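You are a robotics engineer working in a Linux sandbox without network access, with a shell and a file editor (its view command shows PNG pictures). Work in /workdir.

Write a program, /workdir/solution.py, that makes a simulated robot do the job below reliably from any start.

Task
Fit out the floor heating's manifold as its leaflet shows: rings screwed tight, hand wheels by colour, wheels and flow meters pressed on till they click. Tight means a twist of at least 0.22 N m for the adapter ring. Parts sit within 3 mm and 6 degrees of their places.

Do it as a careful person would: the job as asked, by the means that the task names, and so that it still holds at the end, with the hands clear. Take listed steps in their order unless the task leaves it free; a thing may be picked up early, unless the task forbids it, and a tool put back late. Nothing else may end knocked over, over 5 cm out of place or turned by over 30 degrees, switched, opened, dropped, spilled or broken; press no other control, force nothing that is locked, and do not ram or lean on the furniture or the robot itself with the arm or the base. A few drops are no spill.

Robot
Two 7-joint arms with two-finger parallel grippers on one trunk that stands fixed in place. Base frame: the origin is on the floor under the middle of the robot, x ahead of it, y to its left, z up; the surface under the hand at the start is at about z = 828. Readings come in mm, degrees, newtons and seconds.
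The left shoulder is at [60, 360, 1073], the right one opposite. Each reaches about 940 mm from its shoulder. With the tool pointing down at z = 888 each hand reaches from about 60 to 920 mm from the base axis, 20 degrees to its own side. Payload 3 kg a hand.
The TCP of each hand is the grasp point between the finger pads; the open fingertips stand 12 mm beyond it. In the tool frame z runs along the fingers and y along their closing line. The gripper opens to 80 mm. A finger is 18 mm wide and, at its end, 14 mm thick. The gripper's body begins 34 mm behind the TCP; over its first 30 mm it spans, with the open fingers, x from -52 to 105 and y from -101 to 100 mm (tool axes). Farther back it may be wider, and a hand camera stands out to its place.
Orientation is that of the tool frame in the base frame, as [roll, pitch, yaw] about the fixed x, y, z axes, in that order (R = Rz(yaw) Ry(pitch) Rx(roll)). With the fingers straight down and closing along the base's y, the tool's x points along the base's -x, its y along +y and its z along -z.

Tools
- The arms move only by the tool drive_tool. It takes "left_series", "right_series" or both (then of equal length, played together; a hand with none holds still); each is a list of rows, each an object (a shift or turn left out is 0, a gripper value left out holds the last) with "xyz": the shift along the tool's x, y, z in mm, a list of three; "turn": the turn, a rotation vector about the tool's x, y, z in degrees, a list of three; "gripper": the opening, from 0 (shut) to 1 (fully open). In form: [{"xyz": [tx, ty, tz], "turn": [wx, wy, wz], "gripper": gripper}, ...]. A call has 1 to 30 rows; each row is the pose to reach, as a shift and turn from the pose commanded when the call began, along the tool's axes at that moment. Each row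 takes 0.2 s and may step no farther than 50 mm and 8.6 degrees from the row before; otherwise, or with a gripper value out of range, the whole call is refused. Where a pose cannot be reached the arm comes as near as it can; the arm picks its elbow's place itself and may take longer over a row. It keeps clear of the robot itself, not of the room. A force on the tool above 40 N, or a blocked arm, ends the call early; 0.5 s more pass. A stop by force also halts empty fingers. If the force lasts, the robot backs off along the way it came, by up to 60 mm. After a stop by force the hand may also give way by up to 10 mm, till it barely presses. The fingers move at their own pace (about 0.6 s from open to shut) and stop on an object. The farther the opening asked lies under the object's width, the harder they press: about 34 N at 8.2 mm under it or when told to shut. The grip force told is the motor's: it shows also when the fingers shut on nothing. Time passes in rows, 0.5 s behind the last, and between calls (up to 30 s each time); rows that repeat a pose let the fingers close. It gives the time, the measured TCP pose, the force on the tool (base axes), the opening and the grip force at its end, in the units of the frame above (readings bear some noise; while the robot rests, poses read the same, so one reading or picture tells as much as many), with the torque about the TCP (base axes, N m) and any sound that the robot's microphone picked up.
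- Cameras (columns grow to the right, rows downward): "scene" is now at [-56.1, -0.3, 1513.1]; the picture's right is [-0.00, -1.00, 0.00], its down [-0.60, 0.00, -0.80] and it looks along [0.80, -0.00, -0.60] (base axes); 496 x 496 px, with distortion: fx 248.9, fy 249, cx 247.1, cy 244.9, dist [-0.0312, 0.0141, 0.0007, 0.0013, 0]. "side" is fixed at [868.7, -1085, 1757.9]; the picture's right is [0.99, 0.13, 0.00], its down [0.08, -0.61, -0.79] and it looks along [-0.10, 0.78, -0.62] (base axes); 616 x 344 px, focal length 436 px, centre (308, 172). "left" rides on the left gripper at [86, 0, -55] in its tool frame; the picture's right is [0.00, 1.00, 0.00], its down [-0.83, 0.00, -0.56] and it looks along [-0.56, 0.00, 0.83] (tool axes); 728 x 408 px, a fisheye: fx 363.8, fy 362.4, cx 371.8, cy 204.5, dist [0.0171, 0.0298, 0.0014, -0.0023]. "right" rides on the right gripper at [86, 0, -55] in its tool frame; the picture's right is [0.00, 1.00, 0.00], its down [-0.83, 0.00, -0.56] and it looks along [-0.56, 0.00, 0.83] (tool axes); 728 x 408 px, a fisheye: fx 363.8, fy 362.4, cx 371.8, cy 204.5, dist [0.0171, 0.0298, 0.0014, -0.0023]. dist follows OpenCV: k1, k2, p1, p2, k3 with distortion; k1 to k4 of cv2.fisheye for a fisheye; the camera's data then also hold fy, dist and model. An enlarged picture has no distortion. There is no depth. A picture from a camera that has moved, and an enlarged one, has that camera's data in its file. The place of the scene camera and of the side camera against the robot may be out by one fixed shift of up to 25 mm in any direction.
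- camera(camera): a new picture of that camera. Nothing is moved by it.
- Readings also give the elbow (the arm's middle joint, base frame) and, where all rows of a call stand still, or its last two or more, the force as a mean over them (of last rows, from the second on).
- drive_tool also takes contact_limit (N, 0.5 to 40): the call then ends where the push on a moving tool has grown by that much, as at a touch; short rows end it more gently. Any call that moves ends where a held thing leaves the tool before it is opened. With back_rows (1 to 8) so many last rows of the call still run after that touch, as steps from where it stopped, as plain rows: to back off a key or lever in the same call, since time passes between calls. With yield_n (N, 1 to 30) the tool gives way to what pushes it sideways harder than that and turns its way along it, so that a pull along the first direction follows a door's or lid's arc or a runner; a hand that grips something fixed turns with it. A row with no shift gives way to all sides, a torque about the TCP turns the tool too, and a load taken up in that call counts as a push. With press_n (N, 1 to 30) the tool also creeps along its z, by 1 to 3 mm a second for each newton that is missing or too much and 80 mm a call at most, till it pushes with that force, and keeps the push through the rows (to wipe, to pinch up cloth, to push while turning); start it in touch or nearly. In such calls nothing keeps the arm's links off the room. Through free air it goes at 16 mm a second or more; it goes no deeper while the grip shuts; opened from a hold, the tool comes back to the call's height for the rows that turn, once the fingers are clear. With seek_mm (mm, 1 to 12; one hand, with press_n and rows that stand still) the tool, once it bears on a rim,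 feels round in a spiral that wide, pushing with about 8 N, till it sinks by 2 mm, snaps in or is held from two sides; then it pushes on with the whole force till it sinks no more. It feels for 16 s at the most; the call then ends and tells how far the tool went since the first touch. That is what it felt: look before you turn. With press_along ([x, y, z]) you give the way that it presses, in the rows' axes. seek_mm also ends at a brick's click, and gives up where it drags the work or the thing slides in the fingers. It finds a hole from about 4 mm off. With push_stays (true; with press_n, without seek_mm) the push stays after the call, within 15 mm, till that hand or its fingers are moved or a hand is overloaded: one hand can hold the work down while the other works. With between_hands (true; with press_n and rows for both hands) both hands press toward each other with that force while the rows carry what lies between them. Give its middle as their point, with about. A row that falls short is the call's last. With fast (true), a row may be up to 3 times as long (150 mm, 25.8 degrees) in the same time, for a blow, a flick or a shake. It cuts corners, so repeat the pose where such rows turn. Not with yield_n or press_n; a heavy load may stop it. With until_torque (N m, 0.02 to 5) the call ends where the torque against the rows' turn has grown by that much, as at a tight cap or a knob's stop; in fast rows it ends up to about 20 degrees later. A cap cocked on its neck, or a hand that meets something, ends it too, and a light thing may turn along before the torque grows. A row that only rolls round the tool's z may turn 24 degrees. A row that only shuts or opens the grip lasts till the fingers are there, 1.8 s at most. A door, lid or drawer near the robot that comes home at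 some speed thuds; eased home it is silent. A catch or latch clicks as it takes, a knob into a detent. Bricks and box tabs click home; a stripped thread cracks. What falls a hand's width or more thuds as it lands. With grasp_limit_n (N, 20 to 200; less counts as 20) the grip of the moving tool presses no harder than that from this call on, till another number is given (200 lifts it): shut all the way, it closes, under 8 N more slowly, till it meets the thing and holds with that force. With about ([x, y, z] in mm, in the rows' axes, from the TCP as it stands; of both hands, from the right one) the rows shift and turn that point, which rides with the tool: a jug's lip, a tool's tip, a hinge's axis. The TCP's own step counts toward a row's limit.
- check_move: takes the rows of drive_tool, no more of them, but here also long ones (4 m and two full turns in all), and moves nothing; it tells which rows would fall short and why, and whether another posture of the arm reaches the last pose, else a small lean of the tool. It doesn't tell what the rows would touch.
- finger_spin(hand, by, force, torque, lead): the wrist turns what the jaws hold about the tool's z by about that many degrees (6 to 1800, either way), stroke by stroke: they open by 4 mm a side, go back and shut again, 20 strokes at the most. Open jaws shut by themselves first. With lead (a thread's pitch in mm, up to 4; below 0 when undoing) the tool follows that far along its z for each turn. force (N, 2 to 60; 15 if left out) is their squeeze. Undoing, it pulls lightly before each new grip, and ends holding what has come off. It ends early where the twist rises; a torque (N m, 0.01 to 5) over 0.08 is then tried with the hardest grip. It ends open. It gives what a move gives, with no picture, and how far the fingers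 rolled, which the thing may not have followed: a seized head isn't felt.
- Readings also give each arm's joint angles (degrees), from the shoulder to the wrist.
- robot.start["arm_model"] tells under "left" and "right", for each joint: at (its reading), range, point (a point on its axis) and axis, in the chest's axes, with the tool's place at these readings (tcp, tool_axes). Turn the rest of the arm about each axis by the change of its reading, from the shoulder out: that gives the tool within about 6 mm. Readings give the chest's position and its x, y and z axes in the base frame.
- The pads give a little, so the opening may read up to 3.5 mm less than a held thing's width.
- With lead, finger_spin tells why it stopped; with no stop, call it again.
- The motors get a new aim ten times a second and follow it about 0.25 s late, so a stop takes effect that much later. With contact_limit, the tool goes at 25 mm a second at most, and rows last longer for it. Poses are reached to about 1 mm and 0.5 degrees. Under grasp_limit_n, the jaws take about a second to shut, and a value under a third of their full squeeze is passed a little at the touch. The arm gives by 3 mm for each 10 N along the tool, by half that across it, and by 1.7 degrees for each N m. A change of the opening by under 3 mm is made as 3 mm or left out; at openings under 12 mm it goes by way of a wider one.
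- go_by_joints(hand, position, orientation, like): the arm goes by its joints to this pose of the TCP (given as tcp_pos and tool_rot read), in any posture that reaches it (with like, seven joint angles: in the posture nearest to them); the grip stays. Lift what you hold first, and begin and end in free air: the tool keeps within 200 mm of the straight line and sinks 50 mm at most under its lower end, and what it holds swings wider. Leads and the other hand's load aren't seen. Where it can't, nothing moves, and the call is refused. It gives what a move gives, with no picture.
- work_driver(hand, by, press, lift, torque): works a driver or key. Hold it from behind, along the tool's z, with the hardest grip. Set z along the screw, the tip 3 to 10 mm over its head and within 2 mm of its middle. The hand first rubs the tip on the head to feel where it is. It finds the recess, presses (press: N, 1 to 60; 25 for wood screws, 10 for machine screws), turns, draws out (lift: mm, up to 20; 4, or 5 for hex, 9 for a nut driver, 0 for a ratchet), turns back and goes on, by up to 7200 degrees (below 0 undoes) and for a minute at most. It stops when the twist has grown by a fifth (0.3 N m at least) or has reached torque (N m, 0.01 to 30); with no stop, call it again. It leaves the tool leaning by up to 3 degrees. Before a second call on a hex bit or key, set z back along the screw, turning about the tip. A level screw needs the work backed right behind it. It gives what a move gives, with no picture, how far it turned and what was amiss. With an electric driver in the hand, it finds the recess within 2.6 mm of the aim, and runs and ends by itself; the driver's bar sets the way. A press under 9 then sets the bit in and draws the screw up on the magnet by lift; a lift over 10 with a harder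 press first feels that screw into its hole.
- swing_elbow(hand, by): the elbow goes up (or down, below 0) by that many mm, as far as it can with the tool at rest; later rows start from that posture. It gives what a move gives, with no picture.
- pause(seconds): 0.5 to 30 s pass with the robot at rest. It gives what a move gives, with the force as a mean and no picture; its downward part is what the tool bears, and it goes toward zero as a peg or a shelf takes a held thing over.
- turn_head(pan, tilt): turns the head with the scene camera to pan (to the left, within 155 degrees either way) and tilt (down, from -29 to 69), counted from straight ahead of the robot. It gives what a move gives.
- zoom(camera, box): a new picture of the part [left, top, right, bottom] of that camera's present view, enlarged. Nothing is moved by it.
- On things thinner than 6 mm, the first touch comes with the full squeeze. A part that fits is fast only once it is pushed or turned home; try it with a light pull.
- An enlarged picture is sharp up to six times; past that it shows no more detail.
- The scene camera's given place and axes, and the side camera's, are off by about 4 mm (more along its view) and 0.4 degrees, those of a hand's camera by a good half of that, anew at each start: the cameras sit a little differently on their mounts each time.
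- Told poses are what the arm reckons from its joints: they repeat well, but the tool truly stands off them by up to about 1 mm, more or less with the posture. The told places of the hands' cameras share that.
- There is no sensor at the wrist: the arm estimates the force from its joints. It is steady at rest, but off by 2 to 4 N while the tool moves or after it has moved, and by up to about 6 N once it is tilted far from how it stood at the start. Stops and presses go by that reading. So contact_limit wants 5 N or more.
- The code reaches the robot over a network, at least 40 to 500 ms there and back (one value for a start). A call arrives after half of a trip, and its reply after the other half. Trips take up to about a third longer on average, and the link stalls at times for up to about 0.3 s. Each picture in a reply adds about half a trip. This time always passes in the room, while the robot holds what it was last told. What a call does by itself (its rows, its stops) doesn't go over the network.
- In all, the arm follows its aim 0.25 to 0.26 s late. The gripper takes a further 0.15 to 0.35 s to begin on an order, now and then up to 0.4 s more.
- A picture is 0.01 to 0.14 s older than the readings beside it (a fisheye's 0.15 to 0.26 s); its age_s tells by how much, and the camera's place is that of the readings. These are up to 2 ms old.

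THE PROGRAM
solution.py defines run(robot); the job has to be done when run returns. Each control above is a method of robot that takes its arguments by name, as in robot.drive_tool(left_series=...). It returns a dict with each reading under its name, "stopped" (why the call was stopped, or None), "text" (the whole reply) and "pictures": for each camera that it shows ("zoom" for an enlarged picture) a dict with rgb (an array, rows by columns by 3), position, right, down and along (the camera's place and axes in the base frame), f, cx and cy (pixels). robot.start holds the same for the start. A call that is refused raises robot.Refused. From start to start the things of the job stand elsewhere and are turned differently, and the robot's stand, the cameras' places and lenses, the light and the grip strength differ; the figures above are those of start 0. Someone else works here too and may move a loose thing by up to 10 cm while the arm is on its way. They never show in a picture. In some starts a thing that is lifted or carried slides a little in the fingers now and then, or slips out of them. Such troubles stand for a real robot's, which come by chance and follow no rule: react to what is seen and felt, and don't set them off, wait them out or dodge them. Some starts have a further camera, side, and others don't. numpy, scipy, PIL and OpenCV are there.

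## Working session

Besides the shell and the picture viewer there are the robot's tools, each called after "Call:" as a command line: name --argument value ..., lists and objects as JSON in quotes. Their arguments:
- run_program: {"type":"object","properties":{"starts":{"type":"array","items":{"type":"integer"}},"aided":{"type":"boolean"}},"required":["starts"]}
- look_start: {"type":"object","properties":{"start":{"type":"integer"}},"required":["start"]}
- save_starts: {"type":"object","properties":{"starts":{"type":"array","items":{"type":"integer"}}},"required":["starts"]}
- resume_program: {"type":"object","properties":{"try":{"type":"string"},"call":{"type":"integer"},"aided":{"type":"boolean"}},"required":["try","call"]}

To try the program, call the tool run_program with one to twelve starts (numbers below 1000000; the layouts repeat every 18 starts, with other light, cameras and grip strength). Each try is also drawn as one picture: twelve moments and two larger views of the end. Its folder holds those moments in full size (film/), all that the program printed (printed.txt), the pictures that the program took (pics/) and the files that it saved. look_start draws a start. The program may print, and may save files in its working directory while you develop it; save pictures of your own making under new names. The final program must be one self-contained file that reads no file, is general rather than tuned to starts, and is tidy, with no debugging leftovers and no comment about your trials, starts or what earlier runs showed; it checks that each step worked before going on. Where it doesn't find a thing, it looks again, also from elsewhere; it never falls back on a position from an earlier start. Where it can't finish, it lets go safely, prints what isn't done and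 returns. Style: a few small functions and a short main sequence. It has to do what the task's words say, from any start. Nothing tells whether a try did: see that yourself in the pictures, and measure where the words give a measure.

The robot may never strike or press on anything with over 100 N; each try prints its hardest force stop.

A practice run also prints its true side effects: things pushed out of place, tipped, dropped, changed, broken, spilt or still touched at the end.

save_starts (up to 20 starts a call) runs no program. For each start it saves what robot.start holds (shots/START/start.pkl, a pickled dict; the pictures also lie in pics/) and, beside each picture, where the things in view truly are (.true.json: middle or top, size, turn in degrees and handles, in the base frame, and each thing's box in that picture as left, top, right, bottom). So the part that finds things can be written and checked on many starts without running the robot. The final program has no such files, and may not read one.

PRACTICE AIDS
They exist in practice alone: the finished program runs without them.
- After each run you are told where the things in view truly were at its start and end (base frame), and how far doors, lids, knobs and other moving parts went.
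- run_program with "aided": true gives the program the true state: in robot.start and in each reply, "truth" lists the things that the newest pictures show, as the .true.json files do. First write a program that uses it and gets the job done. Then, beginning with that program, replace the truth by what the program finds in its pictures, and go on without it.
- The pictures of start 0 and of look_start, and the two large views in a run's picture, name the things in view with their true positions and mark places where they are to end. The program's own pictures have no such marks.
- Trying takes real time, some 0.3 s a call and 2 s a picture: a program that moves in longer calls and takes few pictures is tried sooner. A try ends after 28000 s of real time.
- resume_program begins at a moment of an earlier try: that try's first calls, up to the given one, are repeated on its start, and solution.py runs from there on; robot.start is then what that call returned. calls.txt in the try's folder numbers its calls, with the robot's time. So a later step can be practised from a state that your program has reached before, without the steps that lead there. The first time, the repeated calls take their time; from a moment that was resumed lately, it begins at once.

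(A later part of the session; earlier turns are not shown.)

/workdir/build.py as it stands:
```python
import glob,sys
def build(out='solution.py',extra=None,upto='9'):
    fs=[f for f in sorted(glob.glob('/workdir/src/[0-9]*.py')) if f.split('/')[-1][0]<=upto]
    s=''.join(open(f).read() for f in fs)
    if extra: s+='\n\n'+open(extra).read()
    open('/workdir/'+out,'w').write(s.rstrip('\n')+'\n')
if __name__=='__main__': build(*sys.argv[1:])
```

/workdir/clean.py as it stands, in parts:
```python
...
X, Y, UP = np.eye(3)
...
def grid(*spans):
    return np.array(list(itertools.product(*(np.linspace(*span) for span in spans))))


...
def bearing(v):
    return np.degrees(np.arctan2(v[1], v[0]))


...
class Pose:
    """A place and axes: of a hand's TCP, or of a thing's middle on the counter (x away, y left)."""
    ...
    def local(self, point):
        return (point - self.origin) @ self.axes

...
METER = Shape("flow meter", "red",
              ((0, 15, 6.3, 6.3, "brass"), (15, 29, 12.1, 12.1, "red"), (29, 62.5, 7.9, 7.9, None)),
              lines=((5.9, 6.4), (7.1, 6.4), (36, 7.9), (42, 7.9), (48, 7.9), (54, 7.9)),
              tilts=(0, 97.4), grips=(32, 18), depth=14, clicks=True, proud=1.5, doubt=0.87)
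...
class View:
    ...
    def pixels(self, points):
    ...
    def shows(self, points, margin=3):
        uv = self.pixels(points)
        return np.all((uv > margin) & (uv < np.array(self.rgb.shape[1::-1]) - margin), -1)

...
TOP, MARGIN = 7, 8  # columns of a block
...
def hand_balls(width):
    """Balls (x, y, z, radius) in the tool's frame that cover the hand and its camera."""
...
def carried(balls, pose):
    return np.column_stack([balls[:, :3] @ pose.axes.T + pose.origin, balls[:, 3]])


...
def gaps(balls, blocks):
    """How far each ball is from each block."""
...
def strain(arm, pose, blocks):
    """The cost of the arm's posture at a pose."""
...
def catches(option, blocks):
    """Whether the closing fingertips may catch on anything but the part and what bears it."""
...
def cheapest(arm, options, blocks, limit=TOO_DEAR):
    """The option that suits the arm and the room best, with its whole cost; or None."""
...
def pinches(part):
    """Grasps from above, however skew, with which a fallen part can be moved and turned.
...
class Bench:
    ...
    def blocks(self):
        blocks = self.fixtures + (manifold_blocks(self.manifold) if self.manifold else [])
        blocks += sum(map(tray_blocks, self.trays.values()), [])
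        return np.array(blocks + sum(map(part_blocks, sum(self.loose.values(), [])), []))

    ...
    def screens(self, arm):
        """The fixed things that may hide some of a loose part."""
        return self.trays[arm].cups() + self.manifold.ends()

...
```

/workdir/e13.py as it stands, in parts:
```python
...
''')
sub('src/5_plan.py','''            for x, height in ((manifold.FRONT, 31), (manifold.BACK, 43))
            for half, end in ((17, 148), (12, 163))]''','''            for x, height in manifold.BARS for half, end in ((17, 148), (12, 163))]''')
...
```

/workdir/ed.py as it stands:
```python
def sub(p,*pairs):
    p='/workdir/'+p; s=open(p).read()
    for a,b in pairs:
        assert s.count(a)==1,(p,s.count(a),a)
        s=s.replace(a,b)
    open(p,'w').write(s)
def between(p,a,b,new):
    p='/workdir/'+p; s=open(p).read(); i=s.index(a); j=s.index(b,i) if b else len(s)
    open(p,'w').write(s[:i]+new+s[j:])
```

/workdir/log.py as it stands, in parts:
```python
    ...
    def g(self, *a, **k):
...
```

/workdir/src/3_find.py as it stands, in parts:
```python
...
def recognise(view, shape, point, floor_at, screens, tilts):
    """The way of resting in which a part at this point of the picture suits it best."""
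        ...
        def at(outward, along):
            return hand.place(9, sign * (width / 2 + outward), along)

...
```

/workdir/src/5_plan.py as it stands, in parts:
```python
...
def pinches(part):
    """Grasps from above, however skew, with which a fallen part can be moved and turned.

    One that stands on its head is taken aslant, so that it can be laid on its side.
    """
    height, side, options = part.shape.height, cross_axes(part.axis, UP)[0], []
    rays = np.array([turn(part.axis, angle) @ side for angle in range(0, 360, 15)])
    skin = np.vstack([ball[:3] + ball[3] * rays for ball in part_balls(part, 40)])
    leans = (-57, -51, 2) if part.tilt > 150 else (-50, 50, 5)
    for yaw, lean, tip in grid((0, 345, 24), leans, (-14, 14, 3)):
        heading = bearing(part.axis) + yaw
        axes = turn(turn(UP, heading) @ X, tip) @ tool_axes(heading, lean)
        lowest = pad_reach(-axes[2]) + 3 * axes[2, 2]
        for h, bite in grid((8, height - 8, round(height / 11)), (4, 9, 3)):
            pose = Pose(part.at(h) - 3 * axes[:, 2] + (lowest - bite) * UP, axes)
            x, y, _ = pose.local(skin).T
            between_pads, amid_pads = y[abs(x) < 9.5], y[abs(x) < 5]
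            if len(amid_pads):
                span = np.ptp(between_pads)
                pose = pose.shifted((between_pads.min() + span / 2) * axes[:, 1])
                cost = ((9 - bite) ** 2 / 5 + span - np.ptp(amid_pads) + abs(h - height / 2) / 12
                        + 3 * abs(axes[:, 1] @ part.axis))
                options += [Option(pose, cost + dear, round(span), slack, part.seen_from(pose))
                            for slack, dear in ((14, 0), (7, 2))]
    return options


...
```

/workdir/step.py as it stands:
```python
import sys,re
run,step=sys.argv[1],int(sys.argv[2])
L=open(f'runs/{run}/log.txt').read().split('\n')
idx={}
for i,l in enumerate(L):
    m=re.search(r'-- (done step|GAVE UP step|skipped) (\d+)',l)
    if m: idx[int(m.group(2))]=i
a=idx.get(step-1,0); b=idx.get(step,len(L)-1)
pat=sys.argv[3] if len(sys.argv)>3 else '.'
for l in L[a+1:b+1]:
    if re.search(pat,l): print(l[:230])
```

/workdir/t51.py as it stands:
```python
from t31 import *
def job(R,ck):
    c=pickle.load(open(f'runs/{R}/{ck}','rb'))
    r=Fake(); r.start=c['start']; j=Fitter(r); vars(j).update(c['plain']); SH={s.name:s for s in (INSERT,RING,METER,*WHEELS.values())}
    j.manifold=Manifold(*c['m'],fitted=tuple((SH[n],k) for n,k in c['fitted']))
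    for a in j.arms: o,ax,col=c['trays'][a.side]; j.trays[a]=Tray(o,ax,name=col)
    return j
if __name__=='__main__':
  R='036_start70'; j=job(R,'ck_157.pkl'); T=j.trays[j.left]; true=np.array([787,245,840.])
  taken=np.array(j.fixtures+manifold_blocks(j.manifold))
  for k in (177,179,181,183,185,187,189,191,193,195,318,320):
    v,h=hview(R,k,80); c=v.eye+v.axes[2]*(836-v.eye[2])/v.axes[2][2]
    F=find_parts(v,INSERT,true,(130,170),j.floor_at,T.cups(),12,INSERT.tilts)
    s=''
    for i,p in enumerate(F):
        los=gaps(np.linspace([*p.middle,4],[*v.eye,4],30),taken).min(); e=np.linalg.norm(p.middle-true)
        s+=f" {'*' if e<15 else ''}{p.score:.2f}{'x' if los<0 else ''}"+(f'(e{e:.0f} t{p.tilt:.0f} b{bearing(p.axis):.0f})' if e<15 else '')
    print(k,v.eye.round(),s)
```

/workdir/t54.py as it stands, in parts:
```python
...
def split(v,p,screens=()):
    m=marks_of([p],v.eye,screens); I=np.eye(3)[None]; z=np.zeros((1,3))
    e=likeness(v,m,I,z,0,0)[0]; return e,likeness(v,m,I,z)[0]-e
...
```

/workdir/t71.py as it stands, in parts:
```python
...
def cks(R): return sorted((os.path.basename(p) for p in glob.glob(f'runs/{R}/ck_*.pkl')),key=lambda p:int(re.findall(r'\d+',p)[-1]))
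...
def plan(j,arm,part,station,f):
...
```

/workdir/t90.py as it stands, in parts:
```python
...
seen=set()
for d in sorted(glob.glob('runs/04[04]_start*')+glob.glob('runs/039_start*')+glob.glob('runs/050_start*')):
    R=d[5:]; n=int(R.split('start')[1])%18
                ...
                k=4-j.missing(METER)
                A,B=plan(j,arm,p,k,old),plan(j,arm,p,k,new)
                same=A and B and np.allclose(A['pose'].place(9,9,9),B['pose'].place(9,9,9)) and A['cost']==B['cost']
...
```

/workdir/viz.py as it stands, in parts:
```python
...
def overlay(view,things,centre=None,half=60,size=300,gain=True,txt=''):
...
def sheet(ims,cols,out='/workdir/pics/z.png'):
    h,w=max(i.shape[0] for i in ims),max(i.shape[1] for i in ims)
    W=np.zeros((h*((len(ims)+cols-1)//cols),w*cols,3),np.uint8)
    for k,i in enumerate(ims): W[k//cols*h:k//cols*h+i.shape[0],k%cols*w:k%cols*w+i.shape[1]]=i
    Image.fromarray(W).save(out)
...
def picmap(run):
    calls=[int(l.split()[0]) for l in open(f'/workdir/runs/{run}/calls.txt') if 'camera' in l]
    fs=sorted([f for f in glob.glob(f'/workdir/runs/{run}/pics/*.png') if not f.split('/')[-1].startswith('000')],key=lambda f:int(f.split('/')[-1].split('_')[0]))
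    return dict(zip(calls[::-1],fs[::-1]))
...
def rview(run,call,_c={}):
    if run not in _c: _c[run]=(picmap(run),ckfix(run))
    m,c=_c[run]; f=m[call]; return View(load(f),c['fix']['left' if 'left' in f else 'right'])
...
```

```bash
cd /workdir && grep -h "TROUBLE the right hand did not get there" runs/051_start328/log.txt | tr '|' '\n' | grep -i "right\|stop" | cut -c1-200; awk '{s=$0; sub(/^\[ */,"",s); k=s+0; if ((k>=130 && k<=143)||(k>=200 && k<=232)) print}' runs/051_start300/log.txt | grep -v "\* drive\|choose\|see/confirm\|view_manifold" | cut -c1-220; python3 step.py 051_start328 5 | grep -v "choose\|view_manifold" | head -24 | cut -c1-200
```

```text
[ 818 1401] TROUBLE the right hand did not get there: None clock: 1401.2 
 right_tcp_pos: [738.8, -352.3, 922.1] 
 right_tool_rot: [179.9, 25.2, 140.4] 
 right_force: [1.8, -0.6, -0.2] 
 right_moment: [0.18, 0.14, 0.02] 
 right_width: 38.0 
 right_grip_force: 0.0 
 right_joint angles: [53.6, 42.4, -54.0, 110.8, 30.4, 27.1, 27.0] 
 right_elbow: [261.1, -199.1, 1273.9] 
 right joints allow a turn about the tool's z of: [110.0, -280.0] 
[ 131  217]   set_jaws 31 w31.0 F[0.3 1.9 2.3]
[ 134  221] -- done step 5
[ 134  221] fit valve insert 0
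[ 136  224]   survey ada[719. 332.]t0:2.06 ada[719. 396.]t0:2.02 ada[719. 268.]t0:2.01 ada[718. 204.]t0:1.99 val[827. 186.]t0:1.37
[ 136  224]   pick left <opt 0.4 at [826.8 185.7 871.6] h12 lean12 span15+16>
[ 138  228]     see/pick d[0.7 0.8 0. ] turn 0.0 s1.41
[ 142  234]     feel_to True miss [-0.   0.7 32.8] F[ 1.   1.  -0.3]
[ 142  234]     TROUBLE something is in the way of the left fingers 
[ 143  236] fit valve insert 0
[ 200  321] -- done step 7
[ 200  321] fit adapter ring 2
[ 202  325]   survey ada[719. 268.]t0:2.01 ada[718. 203.]t0:2.00 ada[719. 396.]t0:2.00
[ 202  325]   pick left <opt 1.4 at [718.7 267.5 849.6] h-0 lean24 span35+16>
[ 204  329]     see/pick d[0.3 0.1 0. ] turn 0.0 s1.84
[ 208  336]     feel_to False miss [-0.4  0.1 -0.1] F[0.6 1.  1.1]
[ 210  339]     set_jaws 0 w0.0 F[1.2 1.3 2.2]
[ 211  341]     set_jaws 51 w50.8 F[1.3 1.2 2. ]
[ 211  341]     TROUBLE the fingers have not got the adapter ring 
[ 212  342] fit adapter ring 2
[ 214  345]   survey ada[718. 204.]t0:1.99 ada[719. 396.]t0:1.99 ada[767. 253.]t0:1.98
[ 214  345]   pick left <opt 1.4 at [767.4 253.4 849.6] h-12 lean24 span35+16>
[ 216  348]     see/pick d[1.  0.3 0. ] turn 0.0 s1.91
[ 220  355]     feel_to True miss [ 0.3  0.3 16.5] F[ 3.   1.8 -0.5]
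[ 220  355]     TROUBLE something is in the way of the left fingers 
[ 221  356] fit adapter ring 2
[ 223  359]   survey ada[719. 204.]t0:2.04 ada[719. 395.]t0:2.01 ada[768. 253.]t0:1.98
[ 223  359]   pick left <opt 1.4 at [767.8 253.1 849.6] h12 lean24 span35+16>
[ 225  363]     see/pick d[0.7 0.5 0. ] turn 0.0 s1.73
[ 228  369]     feel_to False miss [-0.2 -0.   0.7] F[0.  2.5 1.1]
[ 232  374]     set_jaws 0 w35.4 F[ 1.2  1.3 -0.1]
[  79  123] fit valve insert 1
[  81  127]   survey val[710. 292.]t0:1.84 ada[661. 479.]t0:2.10 ada[655. 295.]t0:2.09 ada[618. 421.]t0:2.08 ada[618. 357.]t0:2.07 val[737. 451.]t0:1.34
[  81  127]   pick left <opt 0.2 at [710.1 292.4 870. ] h-0 lean0 span15+16>
[  83  131]     see/pick d[0.9 1.3 0. ] turn 0.0 s1.70
[  85  135]     feel_to False miss [-0.  -0.5  0.1] F[-1.5  0.5  0.8]
[  89  140]     set_jaws 0 w14.2 F[-0.5 -1.5 -0.1]
[  90  141]     * drive_tool [710.3, 293.2, 933.6] [-179.9, 0.0, 180.0] F [-0.6, 0.1, 0.3] M [0.05, -0.13, 0.08] w 0.0 g 23.4 q4 102.4 stopped in row 3 (left hand): the held thing left the tool; the c
[  90  141]     TROUBLE the valve insert has slipped out of the fingers 
[  91  143] fit valve insert 1
[  95  148]   sightings val[723. 299.]t46b-89:0.85 r20
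[  95  148]   survey ada[661. 479.]t0:2.13 ada[618. 357.]t0:2.10 ada[618. 421.]t0:2.09 ada[654. 295.]t0:2.08 val[738. 451.]t0:1.45 val[722. 314.]t46:0.85
[  95  148]   pick left <opt 0.4 at [737.5 451.4 871.6] h-24 lean12 span15+16>
[  97  153]     see/pick d[-0.1  1.6  0. ] turn 0.0 s1.59
[ 101  160]     feel_to False miss [-0.2  0.4  0.1] F[ 0.  -0.2  0.4]
[ 105  165]     set_jaws 0 w13.9 F[-0.5  0.5  0. ]
[ 106  166]   put_in left 1
[ 108  169]     see/held d[ 0. -0.  0.] foot[-0.3  0.1  0.1] turn 0.9 s0.61
[ 113  177]     feel_to False miss [ 0.1  0.1 -0. ] F[-0.9  0.6  0.1]
[ 115  178]     see/held d[ 0.1 -0.   0.3] foot[-0.2  0.   0.3] turn 0.9 s0.70
[ 115  178]     see/check_aim d[0.7 0.1 0. ] turn 0.0 s1.77
[ 116  181]     feel_to True miss [0.1 0.1 7.2] F[ 0.  -0.2  0. ]
[ 118  183]   set_jaws 31 w31.0 F[-0.2 -0.5  0.3]
[ 121  187]   see/confirm d[-0.6 -0.5  0. ] turn 0.0 s1.41
[ 121  187] -- done step 5
```

```bash
cd /workdir && python3 - <<'E'
from ed import *
sub('src/5_plan.py',
('''            pose = Pose(part.at(h) - 3 * axes[:, 2] + (lowest - bite) * UP, axes)
''','''            high = lowest - bite  # the middle of the pads over the part's axis
            pose = Pose(part.at(h) - 3 * axes[:, 2] + high * UP, axes)
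'''),
('''                cost = ((9 - bite) ** 2 / 5 + span''','''                cost = (high ** 2 / 5 + span'''))
s=open('t90.py').read()
s=s.replace("A,B=plan(j,arm,p,k,old),plan(j,arm,p,k,new)","B=plan(j,arm,p,k,new)\n                if B and B['kind']=='grasp': continue")
s=s[:s.index("                same=")]+'''                low=B and B['z']-12*np.cos(np.radians(B['lean']))-9*np.sin(np.radians(B['lean']))-832
                print(n,x,y,b,B and f"c{B['cost']} caught{int(B['caught'])} low{low:.1f} span{B['span']:.0f} lean{B['lean']}",flush=True)
'''
s=s.replace("glob.glob('runs/050_start*')","glob.glob('runs/05[01]_start*')")
open('t93.py','w').write(s)
E
timeout 570 python3 t93.py
```

```text
0 669 -421 111 c4.1 caught0 low4.7 span29 lean0
0 566 -429 76 c9.2 caught0 low7.2 span25 lean14
0 736 -428 -110 c10.3 caught0 low10.9 span64 lean0
0 695 -408 127 c1.4 caught0 low4.7 span24 lean0
1 636 -408 99 c11.9 caught0 low9.7 span64 lean0
1 711 -327 14 c2.8 caught0 low4.7 span27 lean0
1 711 -366 -119 c7.5 caught0 low5.9 span33 lean0
1 619 -389 94 c7.7 caught0 low4.6 span64 lean25
3 738 -432 77 c3.3 caught0 low2.3 span64 lean0
5 593 -284 -107 c5.7 caught0 low3.5 span64 lean0
10 784 -434 -75 c3.5 caught0 low3.5 span64 lean0
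12 848 -444 93 c8.4 caught0 low2.3 span64 lean0
14 854 -404 -165 c2.8 caught0 low4.7 span27 lean0
14 855 -490 -161 c7.8 caught0 low7.2 span25 lean14
15 644 -523 100 c10.2 caught0 low10.9 span64 lean0
15 806 -501 -173 c7.7 caught0 low7.2 span25 lean14
15 619 -460 62 c5.4 caught0 low3.6 span50 lean0
15 811 -497 -172 c7.7 caught0 low7.2 span25 lean14
16 807 -295 -76 c3.5 caught0 low2.3 span64 lean0
17 590 -301 -31 c0.5 caught0 low3.5 span24 lean0
17 736 -327 81 c8.7 caught0 low3.4 span64 lean25
2 835 -471 70 c3.4 caught0 low3.5 span64 lean0
4 685 -354 8 c15.3 caught0 low6.0 span25 lean14
4 751 -272 -97 c7.4 caught0 low4.6 span64 lean25
4 670 -333 145 c1.3 caught0 low4.7 span24 lean0
4 570 -306 60 c5.3 caught0 low3.6 span50 lean0
6 677 -319 74 c4.0 caught0 low4.7 span27 lean0
8 690 -281 101 c3.3 caught0 low3.5 span64 lean0
8 847 -376 120 c8.5 caught0 low2.4 span25 lean0
9 669 -421 -84 c3.3 caught0 low3.5 span64 lean0
9 796 -400 -84 c7.4 caught0 low4.6 span64 lean25
9 754 -460 -169 c4.7 caught0 low5.9 span23 lean0
4 619 -320 83 c2.7 caught0 low4.7 span24 lean0
7 524 -457 89 c10.2 caught0 low10.9 span64 lean0
13 682 -255 51 c4.0 caught0 low4.7 span29 lean0
15 634 -527 94 c10.5 caught0 low10.9 span64 lean0
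3 744 -434 82 c3.3 caught0 low3.5 span64 lean0
4 729 -342 -28 c9.8 caught0 low10.9 span23 lean0
4 732 -351 -29 c9.8 caught0 low10.9 span23 lean0
5 601 -285 -109 c6.9 caught0 low2.3 span64 lean0
17 587 -308 -27 c3.2 caught0 low4.7 span27 lean0
```

```bash
cd /workdir; for s in 301 303 308 309; do echo == $s; grep "view_manifold <" runs/050_start$s/log.txt | tail -1 | cut -c1-80;  python3 step.py 050_start$s 22 "INJECT|TRUTH|TROUBLE|survey|pick " | awk '!seen[substr($0,13)]++' | head -9 | cut -c1-150; done
```

```text
== 301
[ 735 1179]   view_manifold <[649.6 122.2 828. ] y-2.4 s1.81>
[ 739 1185]   survey flo[ 683. -254.]t97:1.30
[ 739 1185]   pick right <opt 3.5 at [ 701.4 -228.9  847.5] h-24 lean0 span64+14>
[ 741 1190]     see/pick d[-1.  -0.2  0. ] turn 0.5 s1.34
[ 762 1220]   survey flo[ 640. -202.]t97:1.40
[ 762 1220]   pick right <opt 7.2 at [ 631.3 -155.9  850.3] h101 lean46 span16+16>
[ 765 1226]     see/pick d[ 1.2 -0.   0. ] turn 0.6 s1.50
[ 775 1244]   INJECT drop [  26.  -173.9   85. ]
[ 778 1248]   TROUBLE the flow meter has slipped out of the fingers 
[ 780 1252]   TRUTH [(727, -39, 840, 98)]
== 303
[ 861 1521]   view_manifold <[694.4 -81.3 828. ] y3.8 s1.86>
[ 865 1527]   survey flo[ 633. -525.]t97:1.46
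[ 865 1527]   pick right <opt 7.9 at [ 628.3 -518.3  855. ] h-100 lean50 span27+14>
[ 868 1538]     see/pick d[-0.1  0.5  0. ] turn 1.6 s1.48
[ 888 1578]   survey flo[ 655. -353.]t97:1.49
[ 888 1578]   pick right <opt 8.0 at [ 638.7 -397.6  850.1] h-111 lean52 span16+16>
[ 891 1585]     see/pick d[-0.4  1.6  0. ] turn 0.2 s1.52
[ 894 1591]     TROUBLE something is in the way of the right fingers 
[ 900 1602]   survey flo[ 655. -353.]t97:1.46
[ 900 1602]   pick right <opt 9.8 at [ 643.8 -383.9  849.6] h-110 lean46 span24+16>
== 308
[ 811 1422]   view_manifold <[741.8 -81.7 828. ] y-4.4 s1.79>
[ 815 1428]   survey flo[ 834. -469.]t97:1.30
[ 815 1428]   pick right <opt 3.3 at [ 842.1 -439.5  847.5] h-3 lean0 span64+14>
[ 817 1433]     see/pick d[ 0.3 -0.6  0. ] turn 1.1 s1.47
[ 837 1463]   survey flo[ 713. -395.]t97:1.36
[ 837 1463]   pick right <opt 7.1 at [ 713.  -347.7  850.3] h90 lean46 span16+16>
[ 840 1471]     see/pick d[ 1.3 -1.2  0. ] turn 0.5 s1.36
[ 850 1490]   INJECT drop [ -20.2 -165.8   85. ]
[ 853 1495]   TROUBLE the flow meter has slipped out of the fingers 
[ 855 1499]   TRUTH [(754, -242, 848, 87)]
== 309
[ 871 1499]   view_manifold <[710.  -12.9 828. ] y-3.3 s1.75>
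[ 875 1506]   survey flo[ 744. -433.]t97:1.25
[ 875 1506]   pick right <opt 3.3 at [ 748.6 -402.8  847.5] h4 lean0 span64+14>
[ 877 1510]     see/pick d[ 0.2 -1.3  0. ] turn 0.2 s1.39
[ 898 1544]   survey flo[ 605. -317.]t97:1.39
[ 898 1544]   pick right <opt 6.8 at [ 651.8 -314.2  850.3] h4 lean46 span16+16>
[ 900 1548]     see/pick d[-0.7  0.2  0. ] turn 0.0 s1.45
[ 911 1567]   INJECT drop [ -13.8 -164.3   85. ]
[ 914 1572]   TROUBLE the flow meter has slipped out of the fingers 
[ 916 1576]   TRUTH [(772, -175, 840, 98)]
```

```bash
cd /workdir && cat > t94.py <<'E'
from t71 import *
ims=[]
for s in (301,303,308,309):
    R=f'050_start{s}'; L=open(f'runs/{R}/log.txt').read().split('\n'); m=picmap(R)
    i=max(k for k,l in enumerate(L) if 'INJECT' in l); c0=int(L[i][1:5])
    t=[l for l in L[i:] if 'TRUTH' in l]; P=np.array(eval(t[0].split('TRUTH')[1])[0][:3],float)
    j=job(R,cks(R)[-1]); print(s,'local',j.manifold.local(P).round(),'tray',j.trays[j.right].local(P).round(),[l[:150] for l in L[i:] if 'sightings' in l or 'TROUBLE' in l][1:7])
    ks=[k for k in sorted(m) if k>c0][:14]; vs=[(k,rview(R,k)) for k in ks]
    vs=[(k,v) for k,v in vs if v.shows(P[None],20)[0] and v.pixels(P)[1]<300]
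    vs.sort(key=lambda kv:np.linalg.norm(kv[1].eye-P))
    for k,v in (vs+vs*4)[:4]: ims.append(overlay(v,[],P,70,330,txt=f'{s} {k}'))
sheet(ims,4)
E
python3 t94.py
```

```text
301 local [  84. -158.   12.] tray [ 68. 155.  12.] ['[ 782 1255]   sightings flo[727. -38.]t97b34:1.38 r20', '[ 782 1255]     TROUBLE the left hand finds no room to draw the manifold near ', '[ 789 1278]   sightings flo[728. -38.]t97b34:1.39 r20', '[ 789 1278]     TROUBLE the left hand finds no room to draw the manifold near ', '[ 794 1294]   sightings flo[727. -39.]t97b34:1.52 r20', '[ 794 1294]     TROUBLE the left hand finds no room to draw the manifold near ']Traceback (most recent call last):
  File "/workdir/t94.py", line 6, in <module>
    t=[l for l in L[i:] if 'TRUTH' in l]; P=np.array(eval(t[0].split('TRUTH')[1])[0][:3],float)
                                                          ~^^^
IndexError: list index out of range
```

View /workdir/pics/z.png

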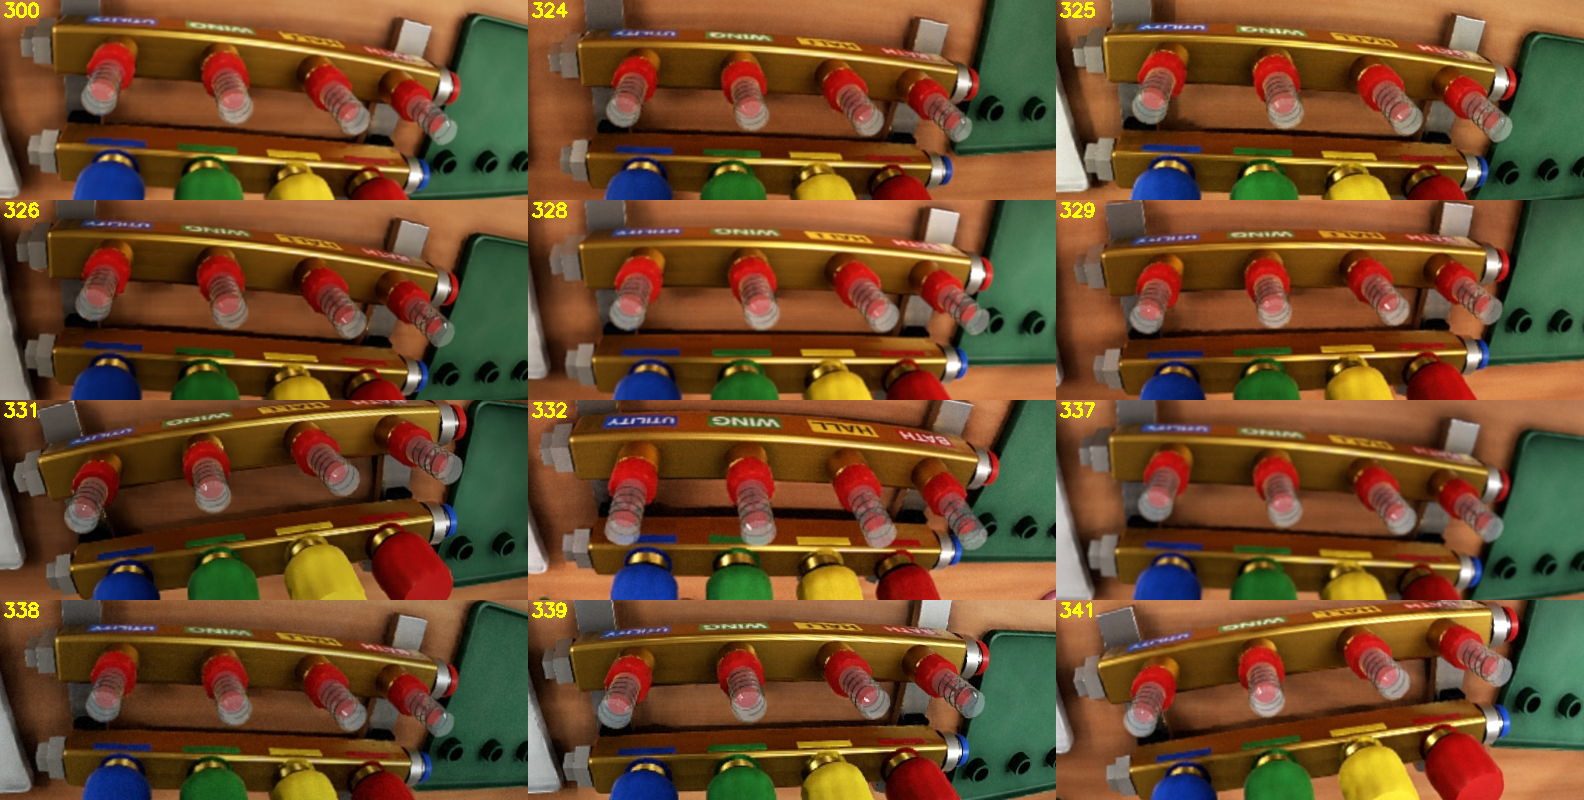

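```bash
cd /workdir && sed -i "s/P=np.array(eval(t\[0\].split('TRUTH')\[1\])\[0\]\[:3\],float)/P=np.array(eval(t[0].split('TRUTH')[1])[0][:3],float) if t else np.array([715,-250,840.])/" t94.py && python3 t94.py | cut -c1-420
```

```text
301 local [  84. -158.   12.] tray [ 68. 155.  12.] ['[ 782 1255]   sightings flo[727. -38.]t97b34:1.38 r20', '[ 782 1255]     TROUBLE the left hand finds no room to draw the manifold near ', '[ 789 1278]   sightings flo[728. -38.]t97b34:1.39 r20', '[ 789 1278]     TROUBLE the left hand finds no room to draw the manifold near ', '[ 794 1294]   sightings flo[727. -39.]t97b34:1.52 r20', '[ 794 1294]     TROUBLE the lef
303 local [  10. -170.   12.] tray [ 26. 147.  12.] ['[ 922 1641]   sightings  r130', '[ 924 1643]   sightings  r130', '[ 926 1647]   sightings  r130', '[ 928 1650]   sightings  r130', '[ 930 1653]   sightings  r130', '[ 934 1659]   sightings  r130']
308 local [  24. -159.   20.] tray [-14. 152.  20.] ['[ 857 1502]   sightings  r130', '[ 859 1504]   sightings flo[ 755. -240.]t97b-74:1.18 r130', '[ 861 1506]   sightings flo[ 754. -240.]t97b5:0.70 r20', '[ 863 1511]   sightings  r130', '[ 865 1513]   sightings  r130', '[ 867 1517]   sightings  r130']
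309 local [  71. -158.   12.] tray [122. 161.  12.] ['[ 918 1578]   sightings  r130', '[ 920 1580]   sightings  r130', '[ 922 1584]   sightings  r130', '[ 924 1586]   sightings  r130', '[ 926 1589]   sightings  r130', '[ 930 1594]   sightings  r130']
```

View /workdir/pics/z.png

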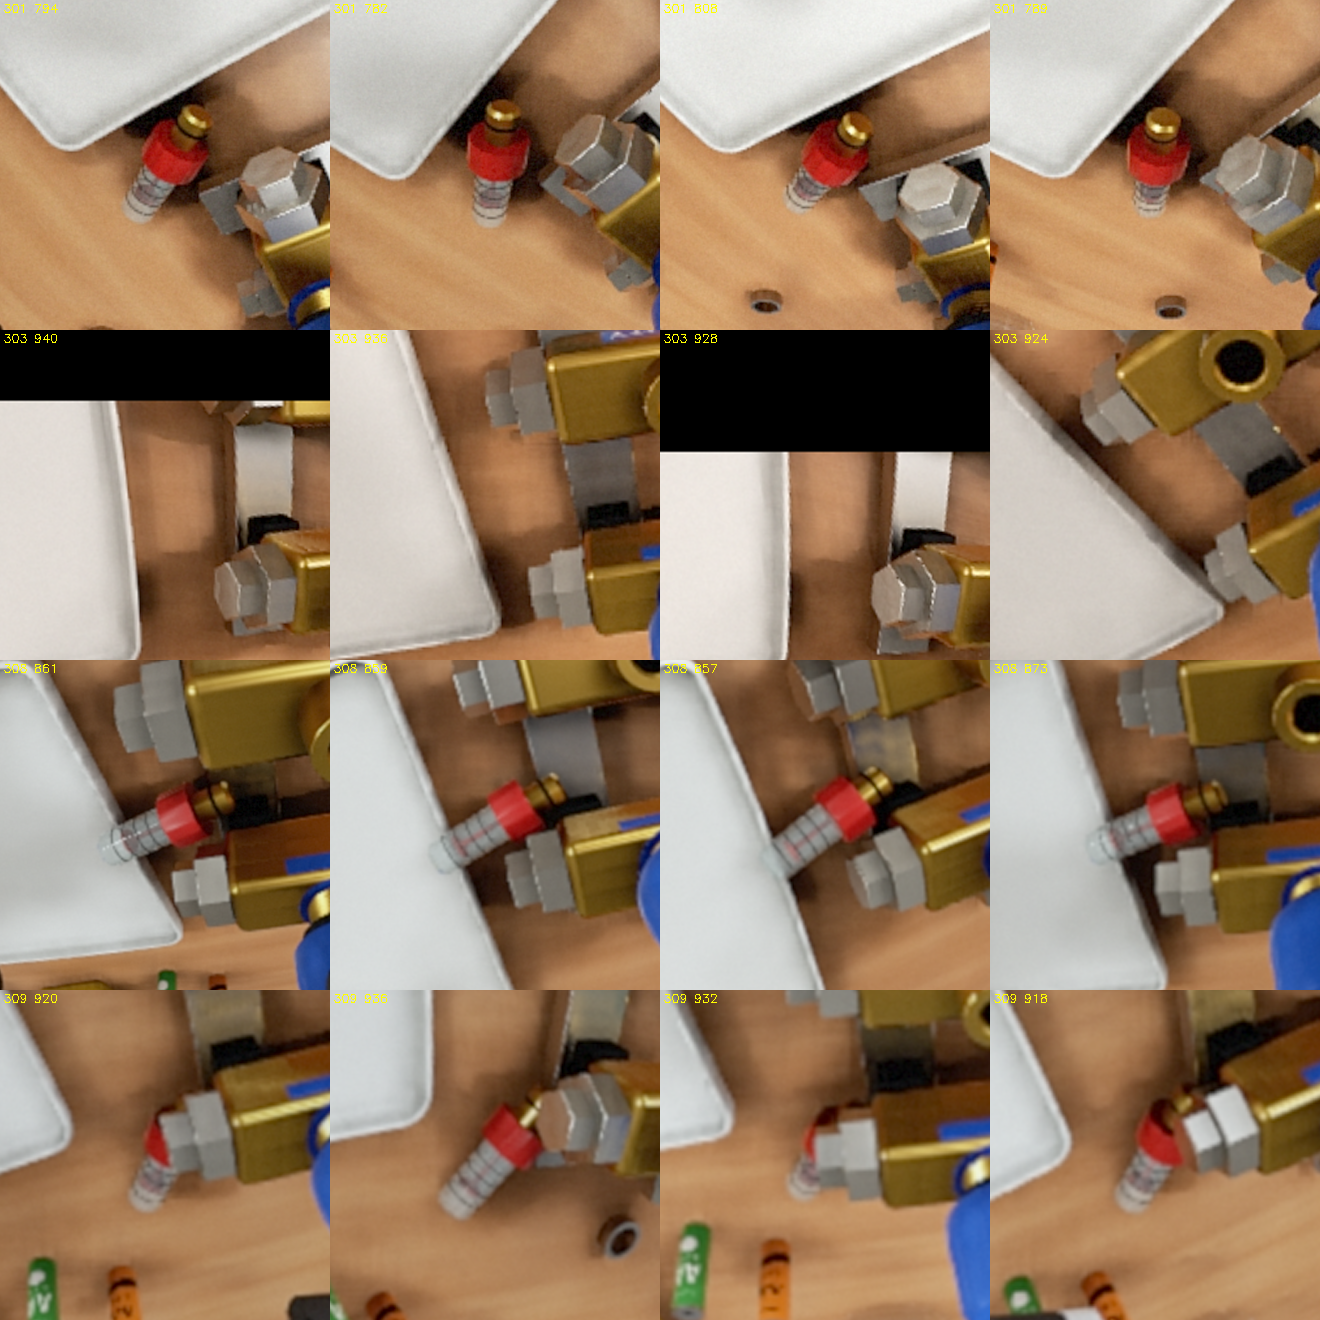

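```bash
cd /workdir && cat > t95.py <<'E'
from t71 import *
for s,call,mid in ((301,794,(727,-39,840)),(309,936,(772,-175,840)),(308,859,(754,-242,848))):
    R=f'050_start{s}'; j=job(R,cks(R)[-1]); arm=j.right; v=rview(R,call); mid=np.array(mid,float)
    p=max((recognise(v,METER,mid+d,j.floor_at,j.screens(arm),METER.tilts+(87,)) for d in grid((-10,10,2),(-10,10,2),(0,0,1))),key=lambda p:p.score)
    print(s,p.middle,round(p.tilt),round(bearing(p.axis)),round(p.score,2)); j.loose[arm]=[p]; B=j.blocks(); nf=len(j.fixtures)
    for a in j.arms:
        o=cheapest(a,pinches(p),B,400)
        if not o: print('  ',a.side,None); continue
        balls=carried(hand_balls(o.opening),o.pose); g=gaps(balls,B).min(0); k=np.flatnonzero(g<B[:,MARGIN])
        print('  ',a.side,round(o.cost,1),o.pose.origin,'h',round(o.pose.heading),'lean',round(o.pose.lean),'span',o.span,'strain',round(strain(a,o.pose,B),1),'catch',catches(o,B),[(int(i),'fix' if i<nf else '',round(B[i,TOP]),round(g[i],1)) for i in k])
E
timeout 500 python3 t95.py 2>&1 | sed 's/np.float64//g'
```

```text
301 [727.29 -38.52 839.86] 97 33 1.53
   left 116.6 [730.87 -37.33 844.76] h -12 lean 0 span 42 strain 0.0 catch True [(1, 'fix', 878, (-4.0)), (16, '', 835, (5.0)), (57, '', 942, (2.2)), (58, '', 947, (3.6)), (77, '', 832, (0.8)), (81, '', 840, (-1.4)), (88, '', 848, (4.2))]
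   right 116.6 [730.87 -37.33 844.76] h -12 lean 0 span 42 strain 0.0 catch True [(1, 'fix', 878, (-4.0)), (16, '', 835, (5.0)), (57, '', 942, (2.2)), (58, '', 947, (3.6)), (77, '', 832, (0.8)), (81, '', 840, (-1.4)), (88, '', 848, (4.2))]
309 [ 770.72 -172.53  839.86] 97 -32 1.38
   left None
   right 335.8 [ 765.89 -171.52  847.85] h -32 lean 14 span 25 strain 0.0 catch False [(0, 'fix', 828, (-0.0)), (1, 'fix', 878, (12.0)), (3, 'fix', 863, (-15.4)), (4, 'fix', 888, (0.5)), (14, '', 888, (-3.7)), (15, '', 883, (-2.2)), (16, '', 835, (5.9)), (47, '', 916, (3.5)), (57, '', 942, (-1.4)), (58, '', 947, (0.0)), (87, '', 854, (4.6))]
308 [ 755.47 -240.99  840.93] 87 -77 1.34
   left None
   right 42.6 [ 751.72 -259.48  850.33] h 58 lean 25 span 42 strain 0.0 catch True [(12, '', 876, (3.0)), (13, '', 871, (3.1)), (81, '', 840, (1.0)), (87, '', 853, (5.9))]
```

```bash
cd /workdir && echo '{}' > opt.json && python3 build.py && python3 build.py clean.py && python3 lint.py && cmp solution.py clean.py && grep -n "open(\|import \|print(" solution.py && cp -r src src_bak_052 && cp solution.py final_052.py
```

```text
unused ['__init__', 'run'] Lost 0
long colour_spots 25
long pinches 25
1691 []
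5:import itertools
6:from contextlib import suppress
7:from dataclasses import dataclass, replace
8:from functools import lru_cache
10:import cv2
11:import numpy as np
12:from scipy.spatial.transform import Rotation
1650:                print(f"Mishap: {trouble}.")
1689:        print(f"Stopped, because {trouble}. Not done: {', '.join(step[0] for step in todo)}.")
```

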